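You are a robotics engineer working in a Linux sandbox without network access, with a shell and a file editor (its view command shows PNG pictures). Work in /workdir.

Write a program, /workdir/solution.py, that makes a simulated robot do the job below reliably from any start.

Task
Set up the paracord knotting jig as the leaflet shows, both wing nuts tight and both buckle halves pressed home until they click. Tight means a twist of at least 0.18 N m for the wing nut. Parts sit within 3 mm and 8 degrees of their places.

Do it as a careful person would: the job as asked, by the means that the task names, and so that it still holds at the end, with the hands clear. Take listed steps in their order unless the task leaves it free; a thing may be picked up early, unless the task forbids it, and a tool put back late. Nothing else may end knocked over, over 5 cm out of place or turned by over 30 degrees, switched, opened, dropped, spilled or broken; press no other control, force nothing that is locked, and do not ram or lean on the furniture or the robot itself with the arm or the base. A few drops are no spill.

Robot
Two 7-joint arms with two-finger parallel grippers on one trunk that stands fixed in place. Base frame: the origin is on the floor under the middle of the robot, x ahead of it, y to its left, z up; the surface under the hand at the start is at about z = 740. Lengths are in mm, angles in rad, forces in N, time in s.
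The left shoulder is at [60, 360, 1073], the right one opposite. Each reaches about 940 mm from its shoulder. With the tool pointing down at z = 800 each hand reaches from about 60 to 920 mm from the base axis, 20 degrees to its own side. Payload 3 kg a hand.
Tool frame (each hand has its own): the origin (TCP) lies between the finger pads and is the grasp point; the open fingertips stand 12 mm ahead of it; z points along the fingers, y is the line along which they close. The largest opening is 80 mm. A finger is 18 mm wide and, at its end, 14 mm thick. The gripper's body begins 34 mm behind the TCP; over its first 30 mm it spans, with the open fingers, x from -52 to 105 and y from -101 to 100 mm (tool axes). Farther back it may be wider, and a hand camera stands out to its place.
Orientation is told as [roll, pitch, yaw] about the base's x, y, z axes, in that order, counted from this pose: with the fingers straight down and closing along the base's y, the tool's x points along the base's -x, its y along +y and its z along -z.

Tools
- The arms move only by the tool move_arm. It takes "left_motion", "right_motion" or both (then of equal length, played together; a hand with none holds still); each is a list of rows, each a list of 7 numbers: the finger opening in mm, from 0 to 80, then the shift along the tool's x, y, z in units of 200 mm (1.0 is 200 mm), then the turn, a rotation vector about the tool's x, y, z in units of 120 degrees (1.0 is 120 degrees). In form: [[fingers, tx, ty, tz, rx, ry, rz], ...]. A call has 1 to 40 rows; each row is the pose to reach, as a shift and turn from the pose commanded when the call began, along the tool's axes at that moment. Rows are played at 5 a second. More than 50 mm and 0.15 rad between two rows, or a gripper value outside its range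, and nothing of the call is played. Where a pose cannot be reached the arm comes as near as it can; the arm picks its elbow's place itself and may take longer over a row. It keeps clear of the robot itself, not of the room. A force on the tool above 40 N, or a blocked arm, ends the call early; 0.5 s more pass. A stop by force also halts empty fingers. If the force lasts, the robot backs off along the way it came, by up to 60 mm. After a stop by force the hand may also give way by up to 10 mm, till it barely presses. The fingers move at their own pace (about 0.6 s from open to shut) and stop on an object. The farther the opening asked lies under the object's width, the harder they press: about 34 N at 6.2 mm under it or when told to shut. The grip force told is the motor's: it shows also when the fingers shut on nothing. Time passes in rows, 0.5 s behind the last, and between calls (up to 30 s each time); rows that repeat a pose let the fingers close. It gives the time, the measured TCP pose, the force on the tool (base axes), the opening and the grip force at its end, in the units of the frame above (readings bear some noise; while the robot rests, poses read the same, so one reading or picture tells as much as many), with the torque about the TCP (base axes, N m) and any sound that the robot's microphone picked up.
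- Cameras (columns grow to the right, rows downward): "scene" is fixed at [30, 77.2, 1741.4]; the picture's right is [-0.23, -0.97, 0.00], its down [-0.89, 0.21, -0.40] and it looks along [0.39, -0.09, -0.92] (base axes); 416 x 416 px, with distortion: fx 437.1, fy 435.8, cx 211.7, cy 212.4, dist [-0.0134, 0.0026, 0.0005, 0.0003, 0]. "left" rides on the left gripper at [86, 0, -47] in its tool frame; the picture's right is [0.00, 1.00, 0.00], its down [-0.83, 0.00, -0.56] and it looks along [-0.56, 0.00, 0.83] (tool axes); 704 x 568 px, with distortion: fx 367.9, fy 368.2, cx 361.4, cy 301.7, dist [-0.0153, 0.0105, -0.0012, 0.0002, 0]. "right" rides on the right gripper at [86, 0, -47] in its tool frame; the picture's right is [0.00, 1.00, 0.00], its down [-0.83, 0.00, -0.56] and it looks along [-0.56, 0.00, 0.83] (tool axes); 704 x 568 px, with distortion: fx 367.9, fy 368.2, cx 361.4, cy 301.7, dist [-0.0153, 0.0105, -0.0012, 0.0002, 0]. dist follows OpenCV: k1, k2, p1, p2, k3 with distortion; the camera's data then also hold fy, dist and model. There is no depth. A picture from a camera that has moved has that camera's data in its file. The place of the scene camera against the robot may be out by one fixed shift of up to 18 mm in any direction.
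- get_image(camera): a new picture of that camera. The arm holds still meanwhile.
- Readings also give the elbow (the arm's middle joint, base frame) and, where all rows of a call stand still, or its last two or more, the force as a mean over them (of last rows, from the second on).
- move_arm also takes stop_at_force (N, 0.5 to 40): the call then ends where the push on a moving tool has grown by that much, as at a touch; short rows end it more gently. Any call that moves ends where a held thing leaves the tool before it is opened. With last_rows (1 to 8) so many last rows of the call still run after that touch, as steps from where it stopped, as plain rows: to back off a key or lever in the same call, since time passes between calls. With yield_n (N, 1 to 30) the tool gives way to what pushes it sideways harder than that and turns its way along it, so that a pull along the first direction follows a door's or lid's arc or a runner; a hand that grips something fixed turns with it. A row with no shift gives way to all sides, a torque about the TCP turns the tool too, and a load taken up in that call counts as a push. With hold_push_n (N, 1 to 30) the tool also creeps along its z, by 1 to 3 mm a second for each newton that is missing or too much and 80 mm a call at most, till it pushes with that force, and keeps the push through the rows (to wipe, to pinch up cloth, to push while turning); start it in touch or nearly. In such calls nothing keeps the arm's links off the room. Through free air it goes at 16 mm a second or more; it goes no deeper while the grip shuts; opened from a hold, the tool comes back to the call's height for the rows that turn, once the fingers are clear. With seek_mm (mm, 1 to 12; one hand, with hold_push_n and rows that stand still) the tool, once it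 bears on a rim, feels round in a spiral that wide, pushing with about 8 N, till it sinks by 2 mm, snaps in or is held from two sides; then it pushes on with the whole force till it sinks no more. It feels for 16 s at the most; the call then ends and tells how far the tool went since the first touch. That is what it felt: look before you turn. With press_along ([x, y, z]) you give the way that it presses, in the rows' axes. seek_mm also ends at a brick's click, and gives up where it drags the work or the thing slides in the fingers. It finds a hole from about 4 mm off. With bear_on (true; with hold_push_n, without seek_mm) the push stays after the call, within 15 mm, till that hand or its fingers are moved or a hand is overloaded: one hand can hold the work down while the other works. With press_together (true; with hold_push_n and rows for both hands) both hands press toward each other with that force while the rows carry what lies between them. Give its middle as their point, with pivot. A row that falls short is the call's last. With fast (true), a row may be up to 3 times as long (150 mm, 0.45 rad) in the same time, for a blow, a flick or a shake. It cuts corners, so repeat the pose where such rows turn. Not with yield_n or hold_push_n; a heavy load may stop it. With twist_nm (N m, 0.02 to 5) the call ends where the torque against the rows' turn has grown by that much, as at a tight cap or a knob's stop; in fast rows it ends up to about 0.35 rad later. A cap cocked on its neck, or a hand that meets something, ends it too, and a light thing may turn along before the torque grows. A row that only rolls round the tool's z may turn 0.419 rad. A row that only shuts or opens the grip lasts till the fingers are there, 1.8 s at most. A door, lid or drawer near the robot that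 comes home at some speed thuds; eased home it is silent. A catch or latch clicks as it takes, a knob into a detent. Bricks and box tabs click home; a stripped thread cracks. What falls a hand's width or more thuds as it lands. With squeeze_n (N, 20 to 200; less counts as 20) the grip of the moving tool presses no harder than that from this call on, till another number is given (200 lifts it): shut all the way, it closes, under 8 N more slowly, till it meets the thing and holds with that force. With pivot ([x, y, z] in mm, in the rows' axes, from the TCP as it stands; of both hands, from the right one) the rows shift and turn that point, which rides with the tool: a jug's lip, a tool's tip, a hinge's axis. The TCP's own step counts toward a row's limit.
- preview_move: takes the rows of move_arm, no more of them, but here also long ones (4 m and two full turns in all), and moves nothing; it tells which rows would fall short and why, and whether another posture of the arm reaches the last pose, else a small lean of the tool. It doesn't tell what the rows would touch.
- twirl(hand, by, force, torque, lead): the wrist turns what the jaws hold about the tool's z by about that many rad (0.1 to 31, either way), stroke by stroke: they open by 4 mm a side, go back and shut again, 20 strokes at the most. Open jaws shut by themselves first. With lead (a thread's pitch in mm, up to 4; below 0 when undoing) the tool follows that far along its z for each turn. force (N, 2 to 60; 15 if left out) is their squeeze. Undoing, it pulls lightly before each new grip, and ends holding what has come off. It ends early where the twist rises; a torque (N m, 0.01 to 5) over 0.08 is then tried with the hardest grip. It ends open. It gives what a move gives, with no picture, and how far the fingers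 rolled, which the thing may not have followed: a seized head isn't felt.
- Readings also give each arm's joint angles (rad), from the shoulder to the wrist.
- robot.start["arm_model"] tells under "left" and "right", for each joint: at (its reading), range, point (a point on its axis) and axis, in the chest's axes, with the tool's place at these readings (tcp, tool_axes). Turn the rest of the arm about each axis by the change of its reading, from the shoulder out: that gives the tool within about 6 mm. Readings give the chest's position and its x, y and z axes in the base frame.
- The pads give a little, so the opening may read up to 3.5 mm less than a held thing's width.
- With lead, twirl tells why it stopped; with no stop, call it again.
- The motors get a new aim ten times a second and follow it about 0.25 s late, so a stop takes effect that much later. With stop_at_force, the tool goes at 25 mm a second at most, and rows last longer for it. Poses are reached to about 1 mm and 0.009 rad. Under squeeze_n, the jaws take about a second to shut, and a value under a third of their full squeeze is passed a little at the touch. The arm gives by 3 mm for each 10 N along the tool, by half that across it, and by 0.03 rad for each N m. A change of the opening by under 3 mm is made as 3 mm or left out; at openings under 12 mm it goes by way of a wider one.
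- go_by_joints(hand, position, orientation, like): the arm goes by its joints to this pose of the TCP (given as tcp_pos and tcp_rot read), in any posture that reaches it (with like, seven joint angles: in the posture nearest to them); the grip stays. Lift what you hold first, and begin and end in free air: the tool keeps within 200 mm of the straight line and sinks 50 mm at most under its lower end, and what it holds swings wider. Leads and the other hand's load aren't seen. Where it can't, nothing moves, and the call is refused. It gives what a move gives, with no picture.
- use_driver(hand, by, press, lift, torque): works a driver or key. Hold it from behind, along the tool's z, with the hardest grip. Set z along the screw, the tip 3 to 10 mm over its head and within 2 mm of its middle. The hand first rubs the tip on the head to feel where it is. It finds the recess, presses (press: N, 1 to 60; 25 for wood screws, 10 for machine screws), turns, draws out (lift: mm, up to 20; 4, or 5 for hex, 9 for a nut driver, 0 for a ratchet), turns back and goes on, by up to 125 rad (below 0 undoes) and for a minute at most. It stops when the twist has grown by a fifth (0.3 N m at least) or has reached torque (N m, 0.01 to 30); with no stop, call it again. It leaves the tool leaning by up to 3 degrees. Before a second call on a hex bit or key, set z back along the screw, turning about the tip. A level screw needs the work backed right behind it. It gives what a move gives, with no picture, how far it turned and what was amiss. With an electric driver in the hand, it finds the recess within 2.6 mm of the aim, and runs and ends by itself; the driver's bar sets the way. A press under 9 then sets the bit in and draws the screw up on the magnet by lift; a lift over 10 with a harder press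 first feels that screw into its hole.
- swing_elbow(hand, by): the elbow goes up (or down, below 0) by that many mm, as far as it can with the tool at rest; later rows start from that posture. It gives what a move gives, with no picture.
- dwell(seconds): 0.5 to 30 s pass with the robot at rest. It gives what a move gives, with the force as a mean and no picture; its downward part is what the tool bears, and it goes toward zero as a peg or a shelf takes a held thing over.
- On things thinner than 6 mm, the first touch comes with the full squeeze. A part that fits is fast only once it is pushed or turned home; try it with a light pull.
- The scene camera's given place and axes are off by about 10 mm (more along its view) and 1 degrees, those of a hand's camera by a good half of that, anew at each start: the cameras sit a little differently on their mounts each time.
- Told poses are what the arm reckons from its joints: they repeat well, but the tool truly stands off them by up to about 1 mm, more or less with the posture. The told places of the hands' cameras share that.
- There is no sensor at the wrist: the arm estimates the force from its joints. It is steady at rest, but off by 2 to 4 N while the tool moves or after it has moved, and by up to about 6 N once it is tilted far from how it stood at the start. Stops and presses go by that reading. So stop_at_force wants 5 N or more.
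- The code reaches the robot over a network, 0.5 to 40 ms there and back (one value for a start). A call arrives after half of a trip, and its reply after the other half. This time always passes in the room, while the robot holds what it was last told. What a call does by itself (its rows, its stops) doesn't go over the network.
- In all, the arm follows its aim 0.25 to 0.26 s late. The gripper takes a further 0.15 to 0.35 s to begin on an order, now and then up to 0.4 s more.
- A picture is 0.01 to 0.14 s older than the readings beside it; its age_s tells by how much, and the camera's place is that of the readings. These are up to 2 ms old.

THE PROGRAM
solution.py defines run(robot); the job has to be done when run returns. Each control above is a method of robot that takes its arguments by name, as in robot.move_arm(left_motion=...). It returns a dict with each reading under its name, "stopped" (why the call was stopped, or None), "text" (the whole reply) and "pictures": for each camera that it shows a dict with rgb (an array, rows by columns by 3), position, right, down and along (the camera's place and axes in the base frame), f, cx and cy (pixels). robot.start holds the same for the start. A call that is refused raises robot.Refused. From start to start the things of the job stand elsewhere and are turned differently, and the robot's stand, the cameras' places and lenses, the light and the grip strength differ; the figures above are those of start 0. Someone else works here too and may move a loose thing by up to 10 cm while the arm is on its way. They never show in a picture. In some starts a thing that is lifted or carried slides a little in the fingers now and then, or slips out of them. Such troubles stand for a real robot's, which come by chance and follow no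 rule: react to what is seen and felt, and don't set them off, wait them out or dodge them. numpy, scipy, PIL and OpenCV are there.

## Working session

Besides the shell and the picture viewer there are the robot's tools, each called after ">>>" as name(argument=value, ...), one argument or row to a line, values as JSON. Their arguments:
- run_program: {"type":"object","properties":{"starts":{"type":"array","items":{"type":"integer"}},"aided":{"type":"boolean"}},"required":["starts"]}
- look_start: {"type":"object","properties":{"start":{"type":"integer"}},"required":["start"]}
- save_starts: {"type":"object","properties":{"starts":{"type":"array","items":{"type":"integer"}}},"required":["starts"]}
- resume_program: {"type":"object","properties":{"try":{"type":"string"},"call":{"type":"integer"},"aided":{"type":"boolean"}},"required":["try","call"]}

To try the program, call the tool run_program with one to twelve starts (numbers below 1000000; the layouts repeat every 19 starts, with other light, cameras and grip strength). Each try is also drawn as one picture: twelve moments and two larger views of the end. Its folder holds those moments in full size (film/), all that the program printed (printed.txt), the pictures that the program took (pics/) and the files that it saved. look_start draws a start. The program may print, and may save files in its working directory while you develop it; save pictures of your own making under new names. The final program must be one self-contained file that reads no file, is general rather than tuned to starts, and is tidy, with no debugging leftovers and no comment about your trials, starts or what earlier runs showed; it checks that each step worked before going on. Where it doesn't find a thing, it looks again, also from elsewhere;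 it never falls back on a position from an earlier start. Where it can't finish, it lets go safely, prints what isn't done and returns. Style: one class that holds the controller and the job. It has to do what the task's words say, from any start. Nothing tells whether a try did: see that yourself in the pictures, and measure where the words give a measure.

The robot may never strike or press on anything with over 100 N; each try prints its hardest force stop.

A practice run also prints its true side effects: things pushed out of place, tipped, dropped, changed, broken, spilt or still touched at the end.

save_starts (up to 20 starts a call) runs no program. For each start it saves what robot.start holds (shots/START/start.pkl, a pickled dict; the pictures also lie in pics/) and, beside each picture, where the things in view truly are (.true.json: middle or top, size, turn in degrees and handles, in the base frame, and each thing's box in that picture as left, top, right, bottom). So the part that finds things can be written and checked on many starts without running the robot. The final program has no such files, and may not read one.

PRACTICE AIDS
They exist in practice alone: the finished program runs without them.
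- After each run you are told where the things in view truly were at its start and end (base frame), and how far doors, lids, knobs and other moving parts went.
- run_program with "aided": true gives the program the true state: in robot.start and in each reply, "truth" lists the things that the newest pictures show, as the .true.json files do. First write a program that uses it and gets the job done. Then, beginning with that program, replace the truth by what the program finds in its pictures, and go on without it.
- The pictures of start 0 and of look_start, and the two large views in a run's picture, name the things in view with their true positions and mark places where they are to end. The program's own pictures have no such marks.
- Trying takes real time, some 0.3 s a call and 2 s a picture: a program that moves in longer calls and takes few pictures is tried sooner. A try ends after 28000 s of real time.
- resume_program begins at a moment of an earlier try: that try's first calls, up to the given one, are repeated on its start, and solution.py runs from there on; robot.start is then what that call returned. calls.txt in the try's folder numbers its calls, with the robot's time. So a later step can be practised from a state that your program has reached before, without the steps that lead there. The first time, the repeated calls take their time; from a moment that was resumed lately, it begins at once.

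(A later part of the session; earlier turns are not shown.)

```bash
cd /workdir && grep -v " board " runs/013_start0/printed.txt | sed -e 's/the [a-z]* tool went since the first touch//' -e 's/stopped in row 3 (.* hand): it sank.*/SANK/' | head -78 | cut -c1-130
```

```text
 148    0.0 == step 2 collar
 148    0.0 plan collar [332.  57. 740.] left cost 1.31 lean 0.00 yaw -0.26
 159  216.5 load 0.56 [-2.15  0.07  0.5 ] [-0.2  -0.18  0.01]
 159  216.5 base 0.76 [ 0.1   0.06 -0.19] [0.   0.   0.02]
 163  221.9 lower 16.28 [ -0.13   0.65 -16.29]
   [164 move_arm] : [-0.8, -0.2, 0.0] / SANK
 164  229.9 feel -1.02 [-0.65 -1.07  1.02]
 166  231.9 == step 3 collar
 166  231.9 plan collar [443.  92. 740.] right cost 1.95 lean 0.00 yaw 0.79
 178  252.7 load 0.57 [-1.8  -0.07  0.58] [0.02 0.26 0.01]
 178  252.7 base 0.65 [-0.14  0.32 -0.26] [ 0.    0.   -0.06]
 181  258.0 lower -0.82 [-0.65  0.34  0.82]
 183  260.2 == step 8 rod block
 183  260.2 plan rod block [450.  14. 740.] right cost 4.26 lean 0.35 yaw 0.77
 192  272.9 load 0.71 [-0.37 -0.15 -0.5 ] [-0.19 -0.24 -0.17]
 192  272.9 base 0.64 [-0.01  0.   -0.02] [0. 0. 0.]
 196  278.2 lower 9.59 [-3.65 -0.7  -8.87]
   [197 move_arm] : [-1.9, -0.4, -13.7] / SANK
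 197  282.9 feel -4.21 [1.66 1.53 3.88]
 199  284.9 == step 9 ball
 199  284.9 plan ball [ 354. -339.  740.] right cost 0.54 lean 0.00 yaw -0.00
 208  298.9 load 0.81 [ 1.07 -0.12 -0.79] [0.01 0.08 0.  ]
 208  298.9 base 0.14 [ 0.27 -0.36  0.18] [0.   0.   0.17]
 211  303.1 lower -3.3 [-0.05  0.42  3.3 ]
 213  305.4 == step 10 rod
 213  305.4 plan rod [589. 260. 745.] left cost 0.82 lean 0.00 yaw -0.79
 226  326.3 load 0.68 [-1.3   0.04  2.33] [ 0.08 -2.15  0.  ]
 226  326.3 base 0.3 [-1.05  0.21 -0.46] [ 0.    0.   -0.92]
 230  332.1 lower 20.06 [  0.07  -0.65 -20.07]
   [231 move_arm] : [2.5, 2.2, -1.4]
 231  349.2 feel 18.46 [ -1.69   2.2  -18.53]
   [232 move_arm] : [1.6, 0.8, -1.4]
 232  365.9 feel 17.16 [ -3.26   3.45 -17.28]
 235  368.3 load 0.65 [-0.58  0.01 -2.1 ] [0.34 4.27 0.  ]
 235  368.3 base 0.37 [1.19 0.02 0.06] [0.   0.   0.04]
 239  375.5 lower -0.54 [-0.37  0.03  0.56]
 241  377.6 == step 11 rod
 241  377.6 plan rod [585. 308. 745.] left cost 1.09 lean 0.00 yaw -0.00
 251  395.4 load 0.55 [-1.37  0.06 -0.22] [ 0.03 -0.59  0.  ]
 251  395.4 base 0.29 [-0.84  1.06 -0.13] [ 0.    0.   -0.01]
 255  400.8 lower 22.28 [  0.98  -0.51 -22.28]
   [256 move_arm] : [-1.4, -1.5, -1.1]
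 256  419.3 feel 0.88 [-1.64 -1.03 -0.9 ]
 258  421.9 == step 12 rod
 258  421.9 plan rod [536. 303. 745.] left cost 0.85 lean 0.00 yaw -0.79
 268  439.1 load 0.68 [-0.72  0.05  0.51] [-0.06 -1.92  0.  ]
 268  439.1 base 0.27 [-0.39  0.06 -0.16] [ 0.    0.   -0.58]
 272  446.1 lower 1.53 [-0.44 -0.35 -1.54]
 274  448.4 == step 13 rod
 274  448.4 plan rod [540. 256. 745.] left cost 2.62 lean 0.00 yaw -0.00
 284  465.9 load 0.52 [-1.14  0.04  0.29] [ 0.04 -1.48  0.  ]
 284  465.9 base 0.48 [-0.33  0.04 -0.06] [ 0.    0.   -0.08]
 287  471.5 lower 1.64 [-0.01  0.21 -1.64]
 289  473.7 == step 14 spacer
 289  473.7 plan spacer [ 404. -103.  740.] right cost 1.30 lean 0.00 yaw -0.28
 302  493.7 load 0.85 [-0.2  -0.12 -0.32] [-0.19  0.11 -0.25]
 302  493.7 base 0.34 [-1.31  1.35 -0.16] [ 0.    0.   -0.05]
 305  498.7 lower -0.59 [-1.24  0.23  0.59]
 307  500.7 == step 15 peg
 307  500.7 plan peg [365. 291. 740.] left cost 0.22 lean 0.00 yaw -0.00
 318  518.1 load 0.59 [-0.37  0.03 -0.  ] [ 0.12 -1.01 -0.01]
 318  518.1 base 0.87 [ 0.03 -0.03  0.04] [ 0.    0.   -0.01]
 322  523.5 lower 13.59 [ -0.05  -0.34 -13.59]
   [323 move_arm] : [2.2, -0.8, -2.3]
 323  540.6 feel 11.19 [ -3.08  -1.26 -11.25]
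   [324 move_arm] : [1.9, 0.2, -8.5] / SANK
 324  547.8 feel 2.79 [-5.43 -0.79 -2.89]
 326  550.0 == step 16 peg
 326  550.0 plan peg [565. 361. 740.] left cost 0.47 lean 0.00 yaw -1.57
 335  566.2 load 0.57 [-0.51 -0.03 -0.08] [ 0.48 -1.31 -0.01]
 335  566.2 base 0.87 [ 0.17  0.02 -0.02] [0.   0.   0.01]
 339  571.7 lower 13.69 [  0.17  -0.37 -13.69]
   [340 move_arm] : [2.4, 2.2, -2.3]
 340  588.8 feel 11.19 [ -2.41   2.08 -11.23]
   [341 move_arm] : [2.1, -0.5, -0.8]
 341  605.5 feel 10.29 [ -4.43   1.56 -10.38]
 344  607.9 load 0.46 [-4.73 -0.44  0.82] [ 0.44 18.55  0.  ]
 344  607.9 base 0.86 [ 0.11  0.02 -0.03] [0.   0.   0.01]
```

View /workdir/runs/013_start0/film.png

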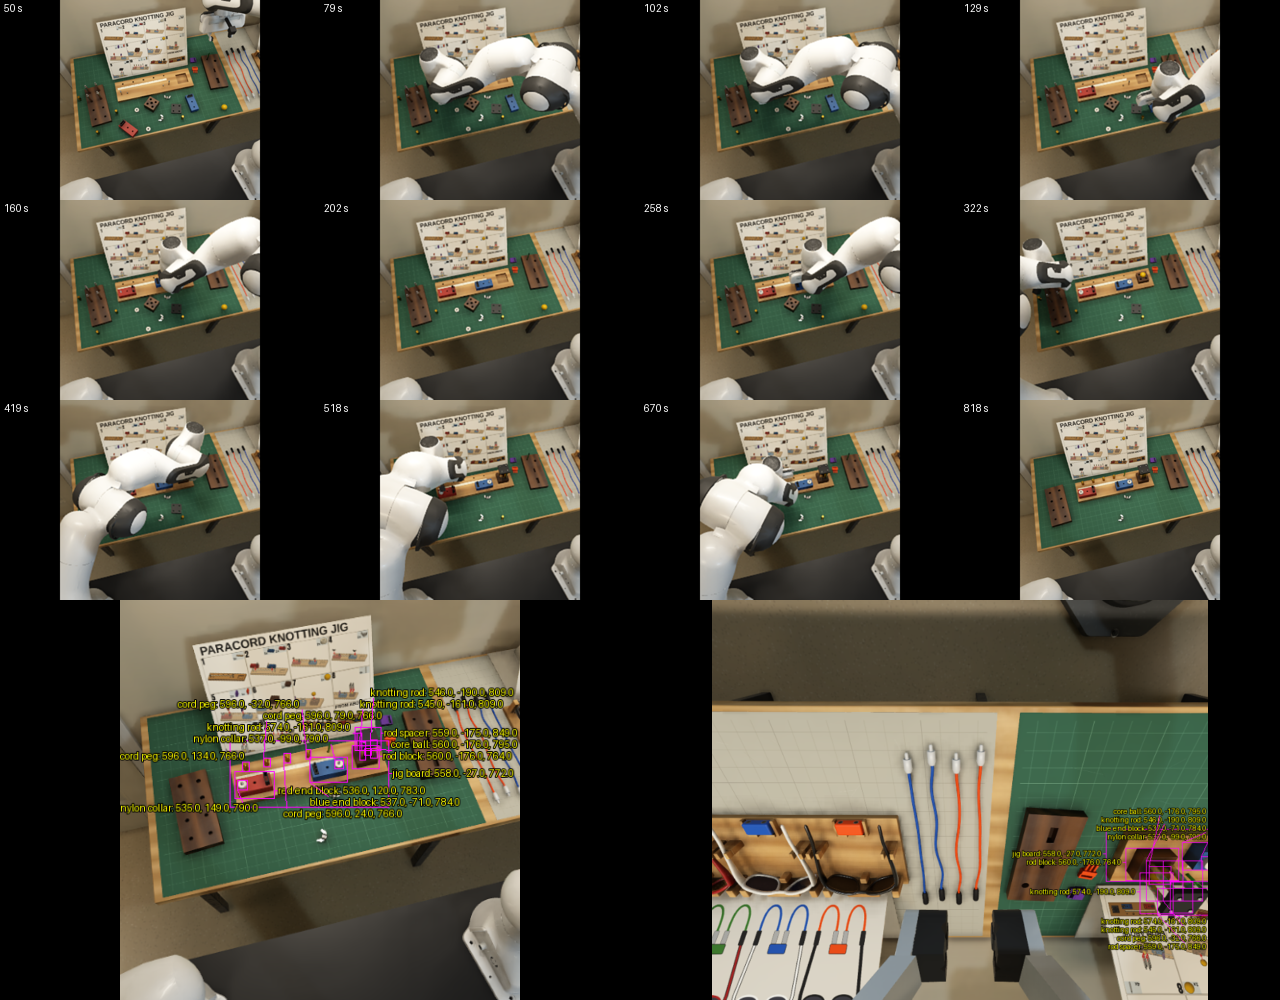

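```bash
cd /workdir && python dev/see.py 013 159:15,130 226:35,150 318:22,130 411:30,150 159r:15,130 226r:35,150 318r:22,130 411r:30,150
```

```text
(no output)
```

View /workdir/dev/v/a.png

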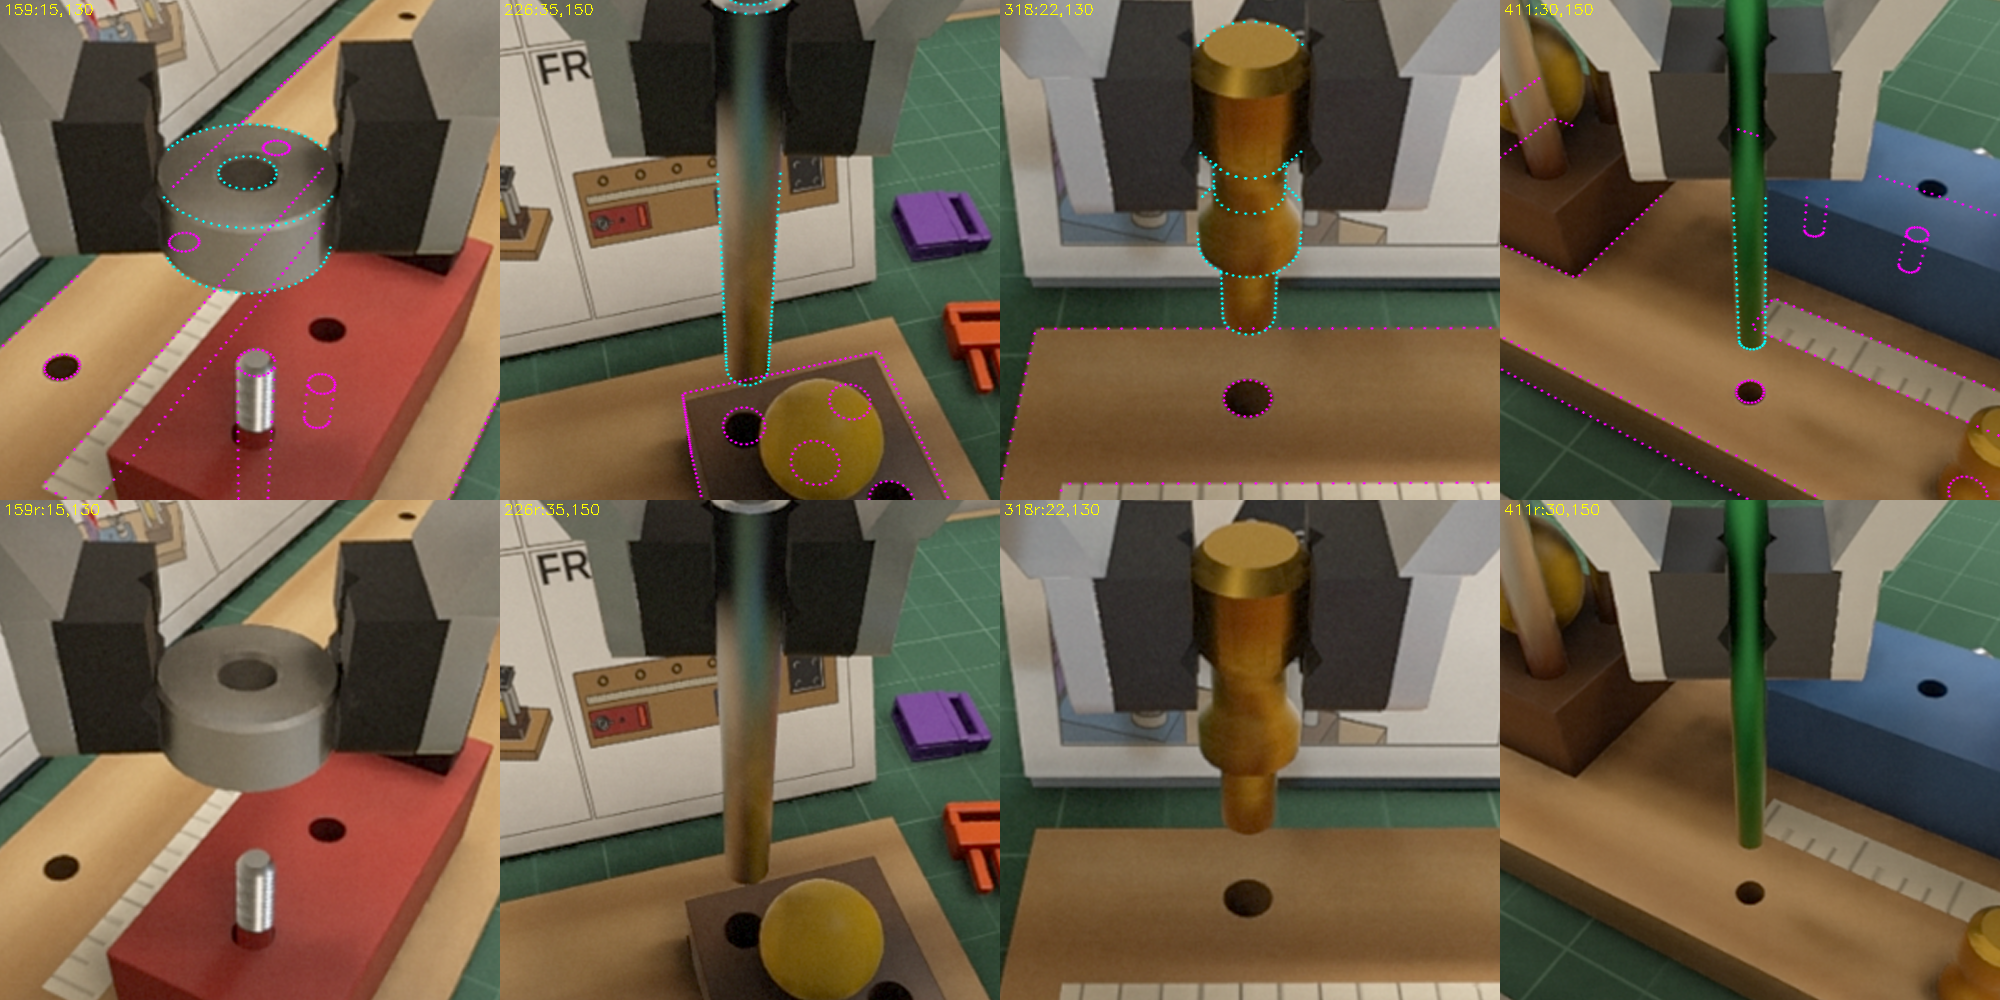

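```bash
cd /workdir && ls . src dev runs && wc -l src/*.py dev/*.py
```

```text
.:
dev
pics
runs
shots
solution.py
src
start0

dev:
FP.pkl
P0.pkl
ba.py
base.py
build.py
c1.py
c2.py
c3.py
c4.py
c5.py
c6.py
cal0.pkl
cal19.pkl
e1.py
e2.py
e3.py
e4.py
e5.py
f1.py
f2.py
harness.py
lib.py
m1.py
m2.py
m3.py
m4.py
racks.pkl
see.py
t1.py
t2.py
t3.py
t4.py
t5.py
t6.py
util.py
v
x1.py
x2.py

runs:
002_start4
003_start0
004_start0
005_start0
006_start0
007_start0
007_start1
008_start10
008_start2
008_start3
008_start4
008_start5
008_start6
008_start7
008_start8
008_start9
009_start11
009_start12
009_start13
009_start14
009_start15
009_start16
009_start17
009_start18
010_start1
011_start0
012_start0
013_start0

src:
a_geom.py
b_shape.py
c_view.py
d_parts.py
e_hand.py
f_colour.py
g_find.py
h_space.py
i_steps.py
j_job.py
    64 src/a_geom.py
    67 src/b_shape.py
   160 src/c_view.py
    98 src/d_parts.py
    69 src/e_hand.py
    35 src/f_colour.py
   175 src/g_find.py
    83 src/h_space.py
    61 src/i_steps.py
   393 src/j_job.py
    48 dev/ba.py
    49 dev/base.py
    12 dev/build.py
    38 dev/c1.py
    28 dev/c2.py
    11 dev/c3.py
    11 dev/c4.py
    18 dev/c5.py
     8 dev/c6.py
    15 dev/e1.py
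    40 dev/e2.py
    29 dev/e3.py
    21 dev/e4.py
     9 dev/e5.py
    17 dev/f1.py
    27 dev/f2.py
    56 dev/harness.py
    88 dev/lib.py
    29 dev/m1.py
    10 dev/m2.py
    47 dev/m3.py
    31 dev/m4.py
    19 dev/see.py
     4 dev/t1.py
     3 dev/t2.py
    11 dev/t3.py
    16 dev/t4.py
    10 dev/t5.py
     9 dev/t6.py
     9 dev/util.py
     8 dev/x1.py
    16 dev/x2.py
  1952 total
```

```bash
cd /workdir && cat src/a_*.py src/b_*.py src/c_*.py
```

```text
from functools import cache
from types import SimpleNamespace as Record

import cv2
import numpy as np
from scipy.spatial import ConvexHull
from scipy.spatial.transform import Rotation

# ---------------------------------------------------------------- poses (4 x 4, mm)

X, Y, Z = np.eye(3)
TOOL_DOWN = np.diag([-1.0, 1.0, -1.0])


def pose(position=(0, 0, 0), turn=(0, 0, 0)):
    """A pose from a position and a rotation vector or matrix."""
    turn = np.asarray(turn, float)
    result = np.eye(4)
    result[:3, :3] = turn if turn.ndim == 2 else Rotation.from_rotvec(turn).as_matrix()
    result[:3, 3] = position
    return result


def flat(x, y, z, yaw=0.0):
    return pose((x, y, z), Z * yaw)


def inverse(T):
    return pose(-T[:3, :3].T @ T[:3, 3], T[:3, :3].T)


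def apply(T, points):
    return np.asarray(points, float) @ T[:3, :3].T + T[:3, 3]


def moved(T, shift):
    return pose(T[:3, 3] + shift, T[:3, :3])


def turn_of(T):
    return Rotation.from_matrix(T[:3, :3]).as_rotvec()


def yaw_of(T):
    return np.arctan2(T[1, 0], T[0, 0])


def wrap(angle, period=2 * np.pi):
    return (angle + period / 2) % period - period / 2


def norm(v):
    return np.linalg.norm(v, axis=-1)


def unit(v):
    return v / np.maximum(norm(v), 1e-9)[..., None]


def tool_pose(position, yaw=0.0, lean=0.0):
    """The tool pointing down; a lean above 0 lowers its camera side."""
    return flat(*position, yaw) @ pose(turn=TOOL_DOWN) @ pose(turn=-Y * lean)


# ---------------------------------------------------------------- shapes: convex pieces and surface marks

def box(xs, ys, zs):
    return np.array([(x, y, z) for x in xs for y in ys for z in zs], float)


def circle(x, y, z, radius, count=24):
    a = np.arange(count) * 2 * np.pi / count
    return np.column_stack([x + radius * np.cos(a), y + radius * np.sin(a), np.full(count, z)])


def rectangle(x, y, z, length, width):
    return np.array([(x + i * length / 2, y + j * width / 2, z) for i, j in ((1, 1), (-1, 1), (-1, -1), (1, -1))])


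def lathe(profile, x=0.0, y=0.0):
    """A convex body of revolution from (height, radius) pairs."""
    return np.vstack([circle(x, y, z, radius) for z, radius in profile])


def shape(pieces, marks=(), step=1.5):
    """Points along all edges, with the normals of the two faces that meet there.

    Marks are closed outlines on level faces."""
    edges, planes = [], []
    for piece in pieces:
        hull = ConvexHull(piece)
        planes.append(np.unique(hull.equations.round(4), axis=0))
        normals = hull.equations[:, :3]
        for face, others in enumerate(hull.neighbors):
            for corner, other in enumerate(others):
                if other > face and normals[face] @ normals[other] < 0.9999:
                    edges.append((*piece[np.delete(hull.simplices[face], corner)], normals[face], normals[other], 0))
    for mark in marks:
        edges += [(a, b, Z, Z, 1) for a, b in zip(mark, np.roll(mark, 1, axis=0))]
    rows = []
    for a, b, first, second, is_mark in edges:
        length = norm(b - a)
        count = max(1, round(length / step))
        for t in (np.arange(count) + 0.5) / count:
            rows.append([*(a + t * (b - a)), *(b - a) / length, *first, *second, is_mark, length / count / step])
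    rows = np.array(rows)
    sparse = rows[np.unique(np.floor(rows[:, :3] / 4), axis=0, return_index=True)[1], :3]
    return Record(sparse=np.vstack([sparse, *pieces]), points=rows[:, :3], along=rows[:, 3:6], first=rows[:, 6:9], second=rows[:, 9:12],
                  mark=rows[:, 12] > 0, weight=rows[:, 13], crease=(rows[:, 6:9] * rows[:, 9:12]).sum(1) < 0.6,
                  planes=np.vstack(planes), starts=np.cumsum([0] + [len(p) for p in planes[:-1]]), pieces=pieces)


def around(body, middle, radius):
    """The same body with only those edges that lie near the middle."""
    near = norm(body.points - middle) < radius
    kept = {key: getattr(body, key)[near] for key in ("points", "along", "first", "second", "mark", "weight", "crease")}
    return Record(**{**vars(body), **kept})


def hidden(body, T, points, eye):
    """Which of the points the body at pose T hides from the eye."""
    back = inverse(T)
    near = apply(back, points) @ body.planes[:, :3].T + body.planes[:, 3] + 0.15
    far = body.planes[:, :3] @ apply(back, eye) + body.planes[:, 3] + 0.15
    with np.errstate(divide="ignore", invalid="ignore"):
        t = near / (near - far)
    enters = np.maximum.reduceat(np.where(near > 0, np.where(far > 0, 2.0, t), 0.0), body.starts, axis=1)
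    leaves = np.minimum.reduceat(np.where((near <= 0) & (far > 0), t, 1.0), body.starts, axis=1)
    return (enters < leaves).any(1)


# ---------------------------------------------------------------- pictures and edge fitting

def told_pose(picture):
    u, _, v = np.linalg.svd(np.column_stack([picture[key] for key in ("right", "down", "along")]))
    return pose(picture["position"], u @ v)


def make_view(picture, told, mount=np.eye(4)):
    """A picture freed of distortion, with its camera's pose; mount corrects the told pose."""
    rgb = np.asarray(picture["rgb"], np.float32)
    lens = np.array([[picture["f"], 0, picture["cx"]], [0, picture.get("fy", picture["f"]), picture["cy"]], [0, 0, 1]])
    maps = cv2.initUndistortRectifyMap(lens, np.array(picture.get("dist", [0.0] * 5)), None, lens, rgb.shape[1::-1], 5)
    image = cv2.remap(rgb, *maps, cv2.INTER_CUBIC, borderMode=cv2.BORDER_REPLICATE).clip(0, 255)
    return Record(image=image, told=told, camera=told @ mount, lens=lens, focal=lens.diagonal()[:2],
                  blockers=[], fields={})


def project(view, points):
    local = apply(inverse(view.camera), points)
    return local[..., :2] / np.maximum(local[..., 2:], 1.0) * view.focal + view.lens[:2, 2]


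def sample(image, pixels):
    grid = np.asarray(pixels, np.float32).reshape(len(pixels), -1, 2)
    values = cv2.remap(image, grid, None, cv2.INTER_LINEAR, borderMode=cv2.BORDER_REPLICATE)
    return values.reshape(*np.shape(pixels)[:-1], -1)


def in_sight(view, points, border=4):
    pixels = project(view, points)
    seen = (pixels > border).all(1) & (pixels < np.array(view.image.shape[1::-1]) - 1 - border).all(1)
    for body, T in view.blockers:
        if seen.any():
            seen[seen] = ~hidden(body, T, points[seen], view.camera[:3, 3])
    return seen


def outline(view, body, T):
    """The body's edge points that show in the view, or None; share is the part not cut off or covered."""
    eye = view.camera[:3, 3]
    sight = unit(apply(inverse(T), eye) - body.points)
    first, second = (body.first * sight).sum(1), (body.second * sight).sum(1)
    rim = (first > 0) != (second > 0)
    facing = np.minimum(first, second) > 0.12
    index = np.flatnonzero(rim | facing & (body.crease | body.mark))
    index = index[~hidden(body, T, apply(T, body.points[index]), eye)]
    points = apply(T, body.points[index])
    tangent = project(view, points + 0.5 * body.along[index] @ T[:3, :3].T) - project(view, points)
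    length = 2 * norm(tangent) * norm(points - eye) / view.focal[0]
    weight = body.weight[index] * np.minimum(length, 1) * np.where(rim | body.mark, 1.0, 0.4)[index]
    seen = in_sight(view, points)
    if seen.sum() < 8:
        return None
    tangent = unit(tangent[seen])
    return Record(points=points[seen], pixels=project(view, points[seen]), tangent=tangent, weight=weight[seen],
                  normal=tangent[:, ::-1] * [1, -1], share=weight[seen].sum() / weight.sum())


def stress_colour(values):
    """Changes of colour count more than changes of brightness, which shadows make too."""
    return 1.5 * values - values.mean(-1, keepdims=True)


def find_edges(view, line, reach):
    """For each outline point the offset (px) of the best edge along its normal, and that edge's strength."""
    steps = np.arange(-reach - 1.5, reach + 1.6, 0.5)
    spots = (line.pixels[:, None, None] + steps[:, None, None] * line.normal[:, None, None]
             + np.array([-1.0, 0.0, 1.0])[:, None] * line.tangent[:, None, None])
    profile = sample(view.image, spots).mean(2)
    slope = profile[:, 3:] + profile[:, 2:-1] - profile[:, 1:-2] - profile[:, :-3]
    strength = norm(stress_colour(slope / (profile.mean(1, keepdims=True) + 12))) / 2
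    left, middle, right = strength[:, :-2], strength[:, 1:-1], strength[:, 2:]
    at = (steps[2:-3] + steps[3:-2]) / 2
    peaks = np.where((middle >= left) & (middle > right), middle, 0.0)
    best = np.argmax(peaks / (peaks + 0.25) * np.exp(-0.5 * (at / reach) ** 2), axis=1)
    a, b, c, peak = (v[np.arange(len(best)), best] for v in (left, middle, right, peaks))
    return at[best] + np.clip(0.25 * (a - c) / np.minimum(a - 2 * b + c, -1e-6), -0.25, 0.25), peak


def pixel_rates(view, line, T):
    """How far each outline point moves along its normal (px) per mm and rad of the frame T."""
    local = apply(inverse(view.camera), line.points)
    scaled = line.normal * view.focal / local[:, 2:]
    push = np.column_stack([scaled, -(scaled * local[:, :2]).sum(1) / local[:, 2]]) @ view.camera[:3, :3].T
    return np.hstack([push @ T[:3, :3], np.cross(line.points - T[:3, 3], push) @ T[:3, :3]])


def edge_trust(offset, strength, reach):
    return strength ** 2 / (strength ** 2 + 0.12 ** 2) / (1 + (offset / (0.3 * reach)) ** 2)


def support(view, body, T):
    """The part of the outline that lies on edges of the picture, and the part that is in sight."""
    line = outline(view, body, T)
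    if line is None:
        return 0.0, 0.0
    offset, strength = find_edges(view, line, 2)
    hits = strength ** 2 / (strength ** 2 + 0.1 ** 2) * np.exp(-0.5 * (offset / 0.8) ** 2)
    return np.average(hits, weights=line.weight), line.share


def refine(views, body, T, frame, slack, reaches=(4, 3, 2, 1.5, 1.5)):
    """Fit the pose to the edges. It may shift and turn in the given frame by about slack (3 mm, 3 rad)."""
    slack, state = np.asarray(slack, float), np.zeros(6)
    held = inverse(frame) @ T
    for reach in reaches:
        now = frame @ pose(state[:3], state[3:])
        found = [(v, line) for v in views if (line := outline(v, body, now @ held))]
        if not found:
            break
        rates = np.vstack([pixel_rates(v, line, now) for v, line in found]) * slack
        offset, strength = np.hstack([find_edges(v, line, reach) for v, line in found])
        weight = np.hstack([line.weight for _, line in found])
        step, drift = np.zeros(6), state / np.maximum(slack, 1e-9)
        for width in (2.0, 1.3, 1.0):
            trust = weight * edge_trust(offset - rates @ step, strength, reach * width)
            step = np.linalg.solve(rates.T * trust @ rates + np.eye(6), rates.T @ (trust * offset) - drift)
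        state += step * slack
    return frame @ pose(state[:3], state[3:]) @ held


def firmness(view, body, T):
    """How firmly the edges in the view hold the pose: the inverse of its covariance, in its own axes."""
    line = outline(view, body, T)
    if line is None:
        return np.zeros((6, 6))
    rates = pixel_rates(view, line, T)
    return rates.T * (line.weight * edge_trust(*find_edges(view, line, 1.5), 1.5)) @ rates


def edge_field(view, blur):
    """Per pixel the three entries of the colour gradient's tensor."""
    if blur not in view.fields:
        smooth = stress_colour(np.log(cv2.GaussianBlur(view.image, (0, 0), blur) + 12))
        gx, gy = (cv2.Sobel(smooth, cv2.CV_32F, *d) * (0.25 * blur) for d in ((1, 0), (0, 1)))
        view.fields[blur] = np.dstack([(gx * gx).sum(2), (gx * gy).sum(2), (gy * gy).sum(2)])
    return view.fields[blur]


def sweep(view, body, poses, span, axes=(X, Y), blur=1.2):
    """Slide each pose by up to span along two axes; gives (score, pose) of its best place, best first."""
    results = []
    for T in poses:
        line = outline(view, body, T)
        if line is None:
            continue
        keep = slice(None, None, 1 + len(line.points) // 160)
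        points, pixels, (nx, ny) = line.points[keep], line.pixels[keep], line.normal[keep].T[:, :, None]
        step = 1.3 * blur * norm(T[:3, 3] - view.camera[:3, 3]) / view.focal[0]
        ticks = np.arange(-int(span / step), int(span / step) + 1) * step
        shifts = np.array([(a, b) for a in ticks for b in ticks])
        rates = np.stack([project(view, points + axis) - pixels for axis in axes], 1)
        xx, xy, yy = np.moveaxis(sample(edge_field(view, blur), pixels[:, None] + shifts @ rates), -1, 0)
        across = np.maximum(xx * nx * nx + 2 * xy * nx * ny + yy * ny * ny, 0)
        edge = np.maximum(np.sqrt(across) - np.sqrt(np.maximum(xx + yy - across, 0)), 0)
        scores = np.average(edge / (edge + 0.2), axis=0, weights=line.weight[keep])
        results.append((scores.max(), moved(T, shifts[scores.argmax()] @ np.array(axes))))
    return sorted(results, key=lambda r: -r[0])
```

```bash
cd /workdir && cat src/d_*.py src/e_*.py src/f_*.py
```

```text
# ---------------------------------------------------------------- the jig (origins on the parts' undersides, z up)

def both(half):
    return -half, half


TABLE = 740.0
STUDS = {"red": -175.0, "blue": 73.0}
STUD_Y, STUD_HEIGHT = -22.0, 44.0
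PEG_HOLES, FID_HOLE, HOLE_Y = (-160.0, -105.0, -50.0, 5.0), 60.0, 38.0
POCKET_X, BOARD_HEIGHT = 150.0, 20.0
BOARD_HALF, RACK_HALF = np.array([200.0, 55.0]), np.array([105.0, 48.0])
ROD_PLACES = [(i * 14.5, j * 14.5) for i in (1, -1) for j in (1, -1)]

BOARD = shape(
    [box(both(200), both(55), (-BOARD_HEIGHT, 0))]
    + [lathe([(0, 2.9), (43, 2.9)], x, STUD_Y) for x in STUDS.values()]
    + [lathe([(0, 2.9), (11, 2.9)], x, STUD_Y) for x in (STUDS["red"] + 30, STUDS["blue"] - 30)],
    [circle(x, HOLE_Y, 0, 4.2) for x in PEG_HOLES]
    + [circle(FID_HOLE, HOLE_Y, 0, 3.4), rectangle(-60, 14.1, 0, 260.2, 12.2), rectangle(POCKET_X, 0, 0, 57.2, 57.2)],
    step=2.5)

RACK = shape([box(both(105), both(48), (-BOARD_HEIGHT, 0))], step=2.5)
RACK_HOLES = {"rod": [(x, y) for x in (-75.5, -25, 25, 75.5) for y in both(24)], "fid": [(75, 20), (-75, -20)]}
LEAFLET = shape([apply(pose(turn=Y * 0.56), box((0, 3), both(212), (0, 300)))], step=4)


def prongs(x, zs):
    return [box((x - 3, x + 3), (y - 2, y + 2), zs) for y in (-8.8, 0, 8.8)]


def strap_loop(z):
    sides = [box(both(4.3), (sign * 11.7, sign * 14.9), (z, z + 6)) for sign in (1, -1)]
    return sides + [box(both(3.7), both(14.9), (z + 6, z + 10.5))]


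def square_plate(half, height, hole, *more):
    return shape([box(both(half), both(half), (0, height))], [circle(*p, height, hole) for p in ROD_PLACES] + [*more])


END_BLOCK, MATE_X = box(both(44), both(20), (0, 26)), 34.0
END_HOLES = [circle(x, 0, 26, 3.6) for x in (-28, 2)]
WING = [(6.5, 2.4), (14.9, 6.7), (17.8, 19.0), (12.5, 20.2), (6.5, 9.0)]
BODIES = {
    "red block": shape([END_BLOCK, box((28.7, 39.3), both(15), (26, 46))],
                       END_HOLES + [rectangle(MATE_X, 0, 46, 6.4, 23.5)]),
    "blue block": shape([END_BLOCK, box((28.4, 39.6), both(15), (26, 29.5)), *prongs(MATE_X, (29.5, 47))], END_HOLES),
    "collar": shape([lathe([(0, 11), (9, 11)])], [circle(0, 0, 9, 3.5)], 1.0),
    "wing nut": shape([lathe([(0, 7), (11.5, 7)])]
                      + [np.array([(x, sign * r, z) for r, z in WING for x in both(1.3)]) for sign in (1, -1)], step=1.0),
    "orange buckle": shape([box(both(5.2), both(14.9), (17, 27)), *prongs(0, (0, 17)), *strap_loop(27)], step=1.0),
    "purple buckle": shape([box(both(5.2), both(14.9), (0, 22.3)), *strap_loop(22.3)], step=1.0),
    "rod block": square_plate(28, 36, 5.45, circle(0, 0, 36, 6.05)),
    "ball": shape([lathe([(14.4 * (1 - np.cos(a)), 14.4 * np.sin(a) + 0.01) for a in np.linspace(0, np.pi, 11)])]),
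    "rod": shape([lathe([(0, 5), (85, 5)]), lathe([(85, 3), (93.5, 3), (95, 2)])]),
    "spacer": square_plate(25, 10, 3.75),
    "peg": shape([lathe([(0, 4), (14, 4)]), lathe([(14, 7), (19, 7), (22, 4.5)]), lathe([(22, 4.5), (27, 4.5)]),
                  lathe([(27, 4.5), (30, 7), (38, 7), (40, 5)])], step=1.0),
    "fid": shape([lathe([(0, 3), (65, 3), (79, 1)])]),
}


def rest(body, turn, period, level):
    """A way to lie: the part's pose over its middle on the ground, its extent and the turn that repeats it.

    Level is the height at which its colour shows best from above."""
    corners = apply(pose(turn=turn), np.vstack(body.pieces))
    low, high = corners.min(0), corners.max(0)
    return Record(pose=pose([*-(low + high)[:2] / 2, -low[2]], turn), size=high - low, period=period,
                  upright=not np.any(turn), level=level or 0.7 * (high - low)[2])


def make_kind(name, count, tone, level, period, lies=False, seat=0.0):
    """Seat is how deep the part stands in a rack."""
    body = BODIES[name]
    rests = [rest(body, Z * 0, period, level)] + [rest(body, Y * np.pi / 2, 2 * np.pi, None)] * lies
    core = np.vstack([0.55 * piece[::1 + len(piece) // 9] + 0.45 * piece.mean(0) for piece in body.pieces])
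    return Record(name=name, count=count, tone=tone, body=body, rests=rests, period=period, seat=seat, core=core)


KINDS = {kind.name: kind for kind in [
    make_kind("red block", 1, "red", 22, 2 * np.pi),
    make_kind("blue block", 1, "blue", 22, 2 * np.pi),
    make_kind("collar", 2, "white", 8, 0),
    make_kind("wing nut", 2, "steel", 14, np.pi, True),
    make_kind("orange buckle", 1, "red", 32, np.pi, True, 15),
    make_kind("purple buckle", 1, "purple", 27, np.pi, True, 15),
    make_kind("rod block", 1, "dark wood", 30, np.pi / 2),
    make_kind("ball", 1, "yellow", 17, 0),
    make_kind("rod", 4, "steel", 89, 0, True, 15),
    make_kind("spacer", 1, "black", 8, np.pi / 2),
    make_kind("peg", 4, "yellow", 37, 0, True, 15),
    make_kind("fid", 1, "green", 60, 0, True, 15),
]}
SEARCH_ORDER = ["red block", "blue block", "rod block", "spacer", "ball", "collar", "orange buckle", "purple buckle",
                "peg", "fid", "rod", "wing nut"]  # the plainest first


# ---------------------------------------------------------------- the hand and its camera

def fingers(opening):
    """The finger ends as their own camera sees them, in the tool frame."""
    side = [(-7.7, -6.15), (9.0, -6.15), (9.0, 8.2), (7.0, 10.8), (-5.7, 10.8), (-7.7, 8.2)]
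    pieces = []
    for sign in (1, -1):
        y = lambda *offsets: [sign * (opening / 2 + offset) for offset in offsets]
        pieces += [np.array([(x, at, z) for x, z in side for at in ys]) for ys in (y(-0.45, 9.1), y(9.1, 14.0))]
        pieces.append(np.vstack([box((-7.7, 9), y(7.9, 15.3), [-6.16]), box(both(10.5), y(15.2, 23.1), [-20.3])]))
    return shape(pieces, step=1.0)


@cache
def finger_cover(opening):
    """What the fingers hide from a camera, with a little margin."""
    ys = [sign * (opening / 2 + np.array([-0.7, 15.0, 18.0, 36.0])) for sign in (1, -1)]
    return shape([np.vstack([box(both(9.8), y[:2], (-6.5, 11.5)), box(both(12), y[2:], [-36])]) for y in ys], step=50)


def twist_map(T, frame):
    """Turns a small motion, told in the frame's axes, into the same motion in T's axes."""
    D = inverse(T) @ frame
    R = D[:3, :3]
    return np.block([[R, np.cross(D[:3, 3], R.T).T], [np.zeros((3, 3)), R]])


def seat_camera(view):
    """The camera's rough seat on its mount, from where it sees the open fingers."""
    pads, bare = fingers(view.opening), Record(**{**vars(view), "blockers": [], "camera": view.told})
    right, down, _ = view.told[:3, :3].T
    sight = unit(view.tool[:3, 3] - view.told[:3, 3])
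    tries = [moved(view.tool, sight * depth) for depth in np.arange(-24, 24.1, 1.2)]
    seats = [refine([bare], pads, T, T, [3] * 3 + [0.01] * 3, (5, 4, 3, 2, 1.5))
             for _, T in sweep(bare, pads, tries, 18, (right, down), 2.0)[:8]]
    seat = max(seats, key=lambda T: support(bare, pads, T)[0])
    mount = inverse(view.told) @ view.tool @ inverse(seat) @ view.told
    view.camera = view.told @ mount
    return mount


def calibrate(views, board):
    """The camera's true seat on its mount and the board's pose, from views of the board and the open fingers."""
    pads, mount = fingers(views[0].opening), seat_camera(views[0])
    bare = [Record(**{**vars(view), "blockers": []}) for view in views]
    state, start = np.r_[mount[:3, 3], turn_of(mount), np.zeros(4)], board
    spread = np.array([9, 9, 9, 0.015, 0.015, 0.015, 9, 9, 2, 0.1])
    wobble = np.diag(np.array([0.3] * 3 + [0.001] * 3) ** 2)
    for round_, reaches in enumerate([(7, 5, 4, 3, 2), (4, 3, 2, 1.5), (2, 1.5, 1.5)]):
        normal = np.diag(spread ** -2.0)
        pull = -normal @ state
        for view, clear in zip(views, bare):
            view.camera = clear.camera = view.told @ mount
            guess = board if round_ else sweep(view, BOARD, [board], 14, blur=2.0)[0][1]
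            for seen, body, T, begin in ((view, BOARD, board, guess), (clear, pads, view.tool, view.tool)):
                fit = refine([seen], body, begin, T, [3] * 3 + [0.02] * 3, reaches)
                trust = firmness(seen, body, fit) / 4
                trust = np.linalg.solve(np.eye(6) + trust @ wobble * (1.0 if body is BOARD else 0.5), trust)
                gap = np.r_[(inverse(T) @ fit)[:3, 3], turn_of(inverse(T) @ fit)]
                rates = np.hstack([-twist_map(T, view.camera), np.eye(6)[:, [0, 1, 2, 5]] * (body is BOARD)])
                normal += rates.T @ trust @ rates
                pull += rates.T @ trust @ gap
        state = state + np.linalg.solve(normal, pull)
        mount, board = pose(state[:3], state[3:6]), start @ flat(*state[6:])
    for view in views:
        view.camera = view.told @ mount
    return mount, board


# ---------------------------------------------------------------- colours, as logarithms against the green mat

TONES = {  # ranges of brightness, red over green and blue over green
    "mat": [(-9, 9), (-0.25, 0.28), (-0.25, 0.2)],
    "red": [(-9, 9), (1.15, 9), (-9, 0.45)],
    "blue": [(-9, 9), (-9, 0.5), (0.45, 9)],
    "purple": [(-9, 9), (0.55, 9), (0.5, 9)],
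    "yellow": [(-9, 9), (0.15, 1.2), (-9, -0.52)],
    "green": [(-9, 9), (-9, 0.15), (-9, -0.35)],
    "white": [(0.7, 9), (0.36, 0.76), (0.05, 0.42)],
    "steel": [(-0.3, 9), (0.36, 0.76), (0.05, 0.42)],
    "black": [(-9, 0.25), (0.33, 0.76), (0.08, 0.45)],
    "light wood": [(0.4, 9), (0.6, 1.05), (-0.5, -0.08)],
    "dark wood": [(-9, 0.62), (0.7, 1.2), (-0.45, 0.12)],
}
DULL_TONES = ("white", "steel", "black", "dark wood")  # the room around the mat has these too


def mat_colour(image):
    """The mat's mean colour, or None where too little of it shows."""
    red, green, blue = np.moveaxis(image[::3, ::3], -1, 0)
    mat = (green > 1.3 * red) & (green > 1.1 * blue) & (green < 1.9 * blue) & (green > 25)
    return np.median(image[::3, ::3][mat], axis=0) if mat.mean() > 0.04 else None


def tone_mask(view, tone):
    if "log" not in view.fields:
        log = np.log((cv2.GaussianBlur(view.image, (0, 0), 0.8) + 2) / (view.mat + 2))
        view.fields["log"] = np.dstack([log.mean(2), log[..., 0] - log[..., 1], log[..., 2] - log[..., 1]])
    if tone not in view.fields:
        low, high = np.array(TONES[tone]).T
        view.fields[tone] = ((view.fields["log"] > low) & (view.fields["log"] < high)).all(2).astype(np.float32)
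    return view.fields[tone]
```

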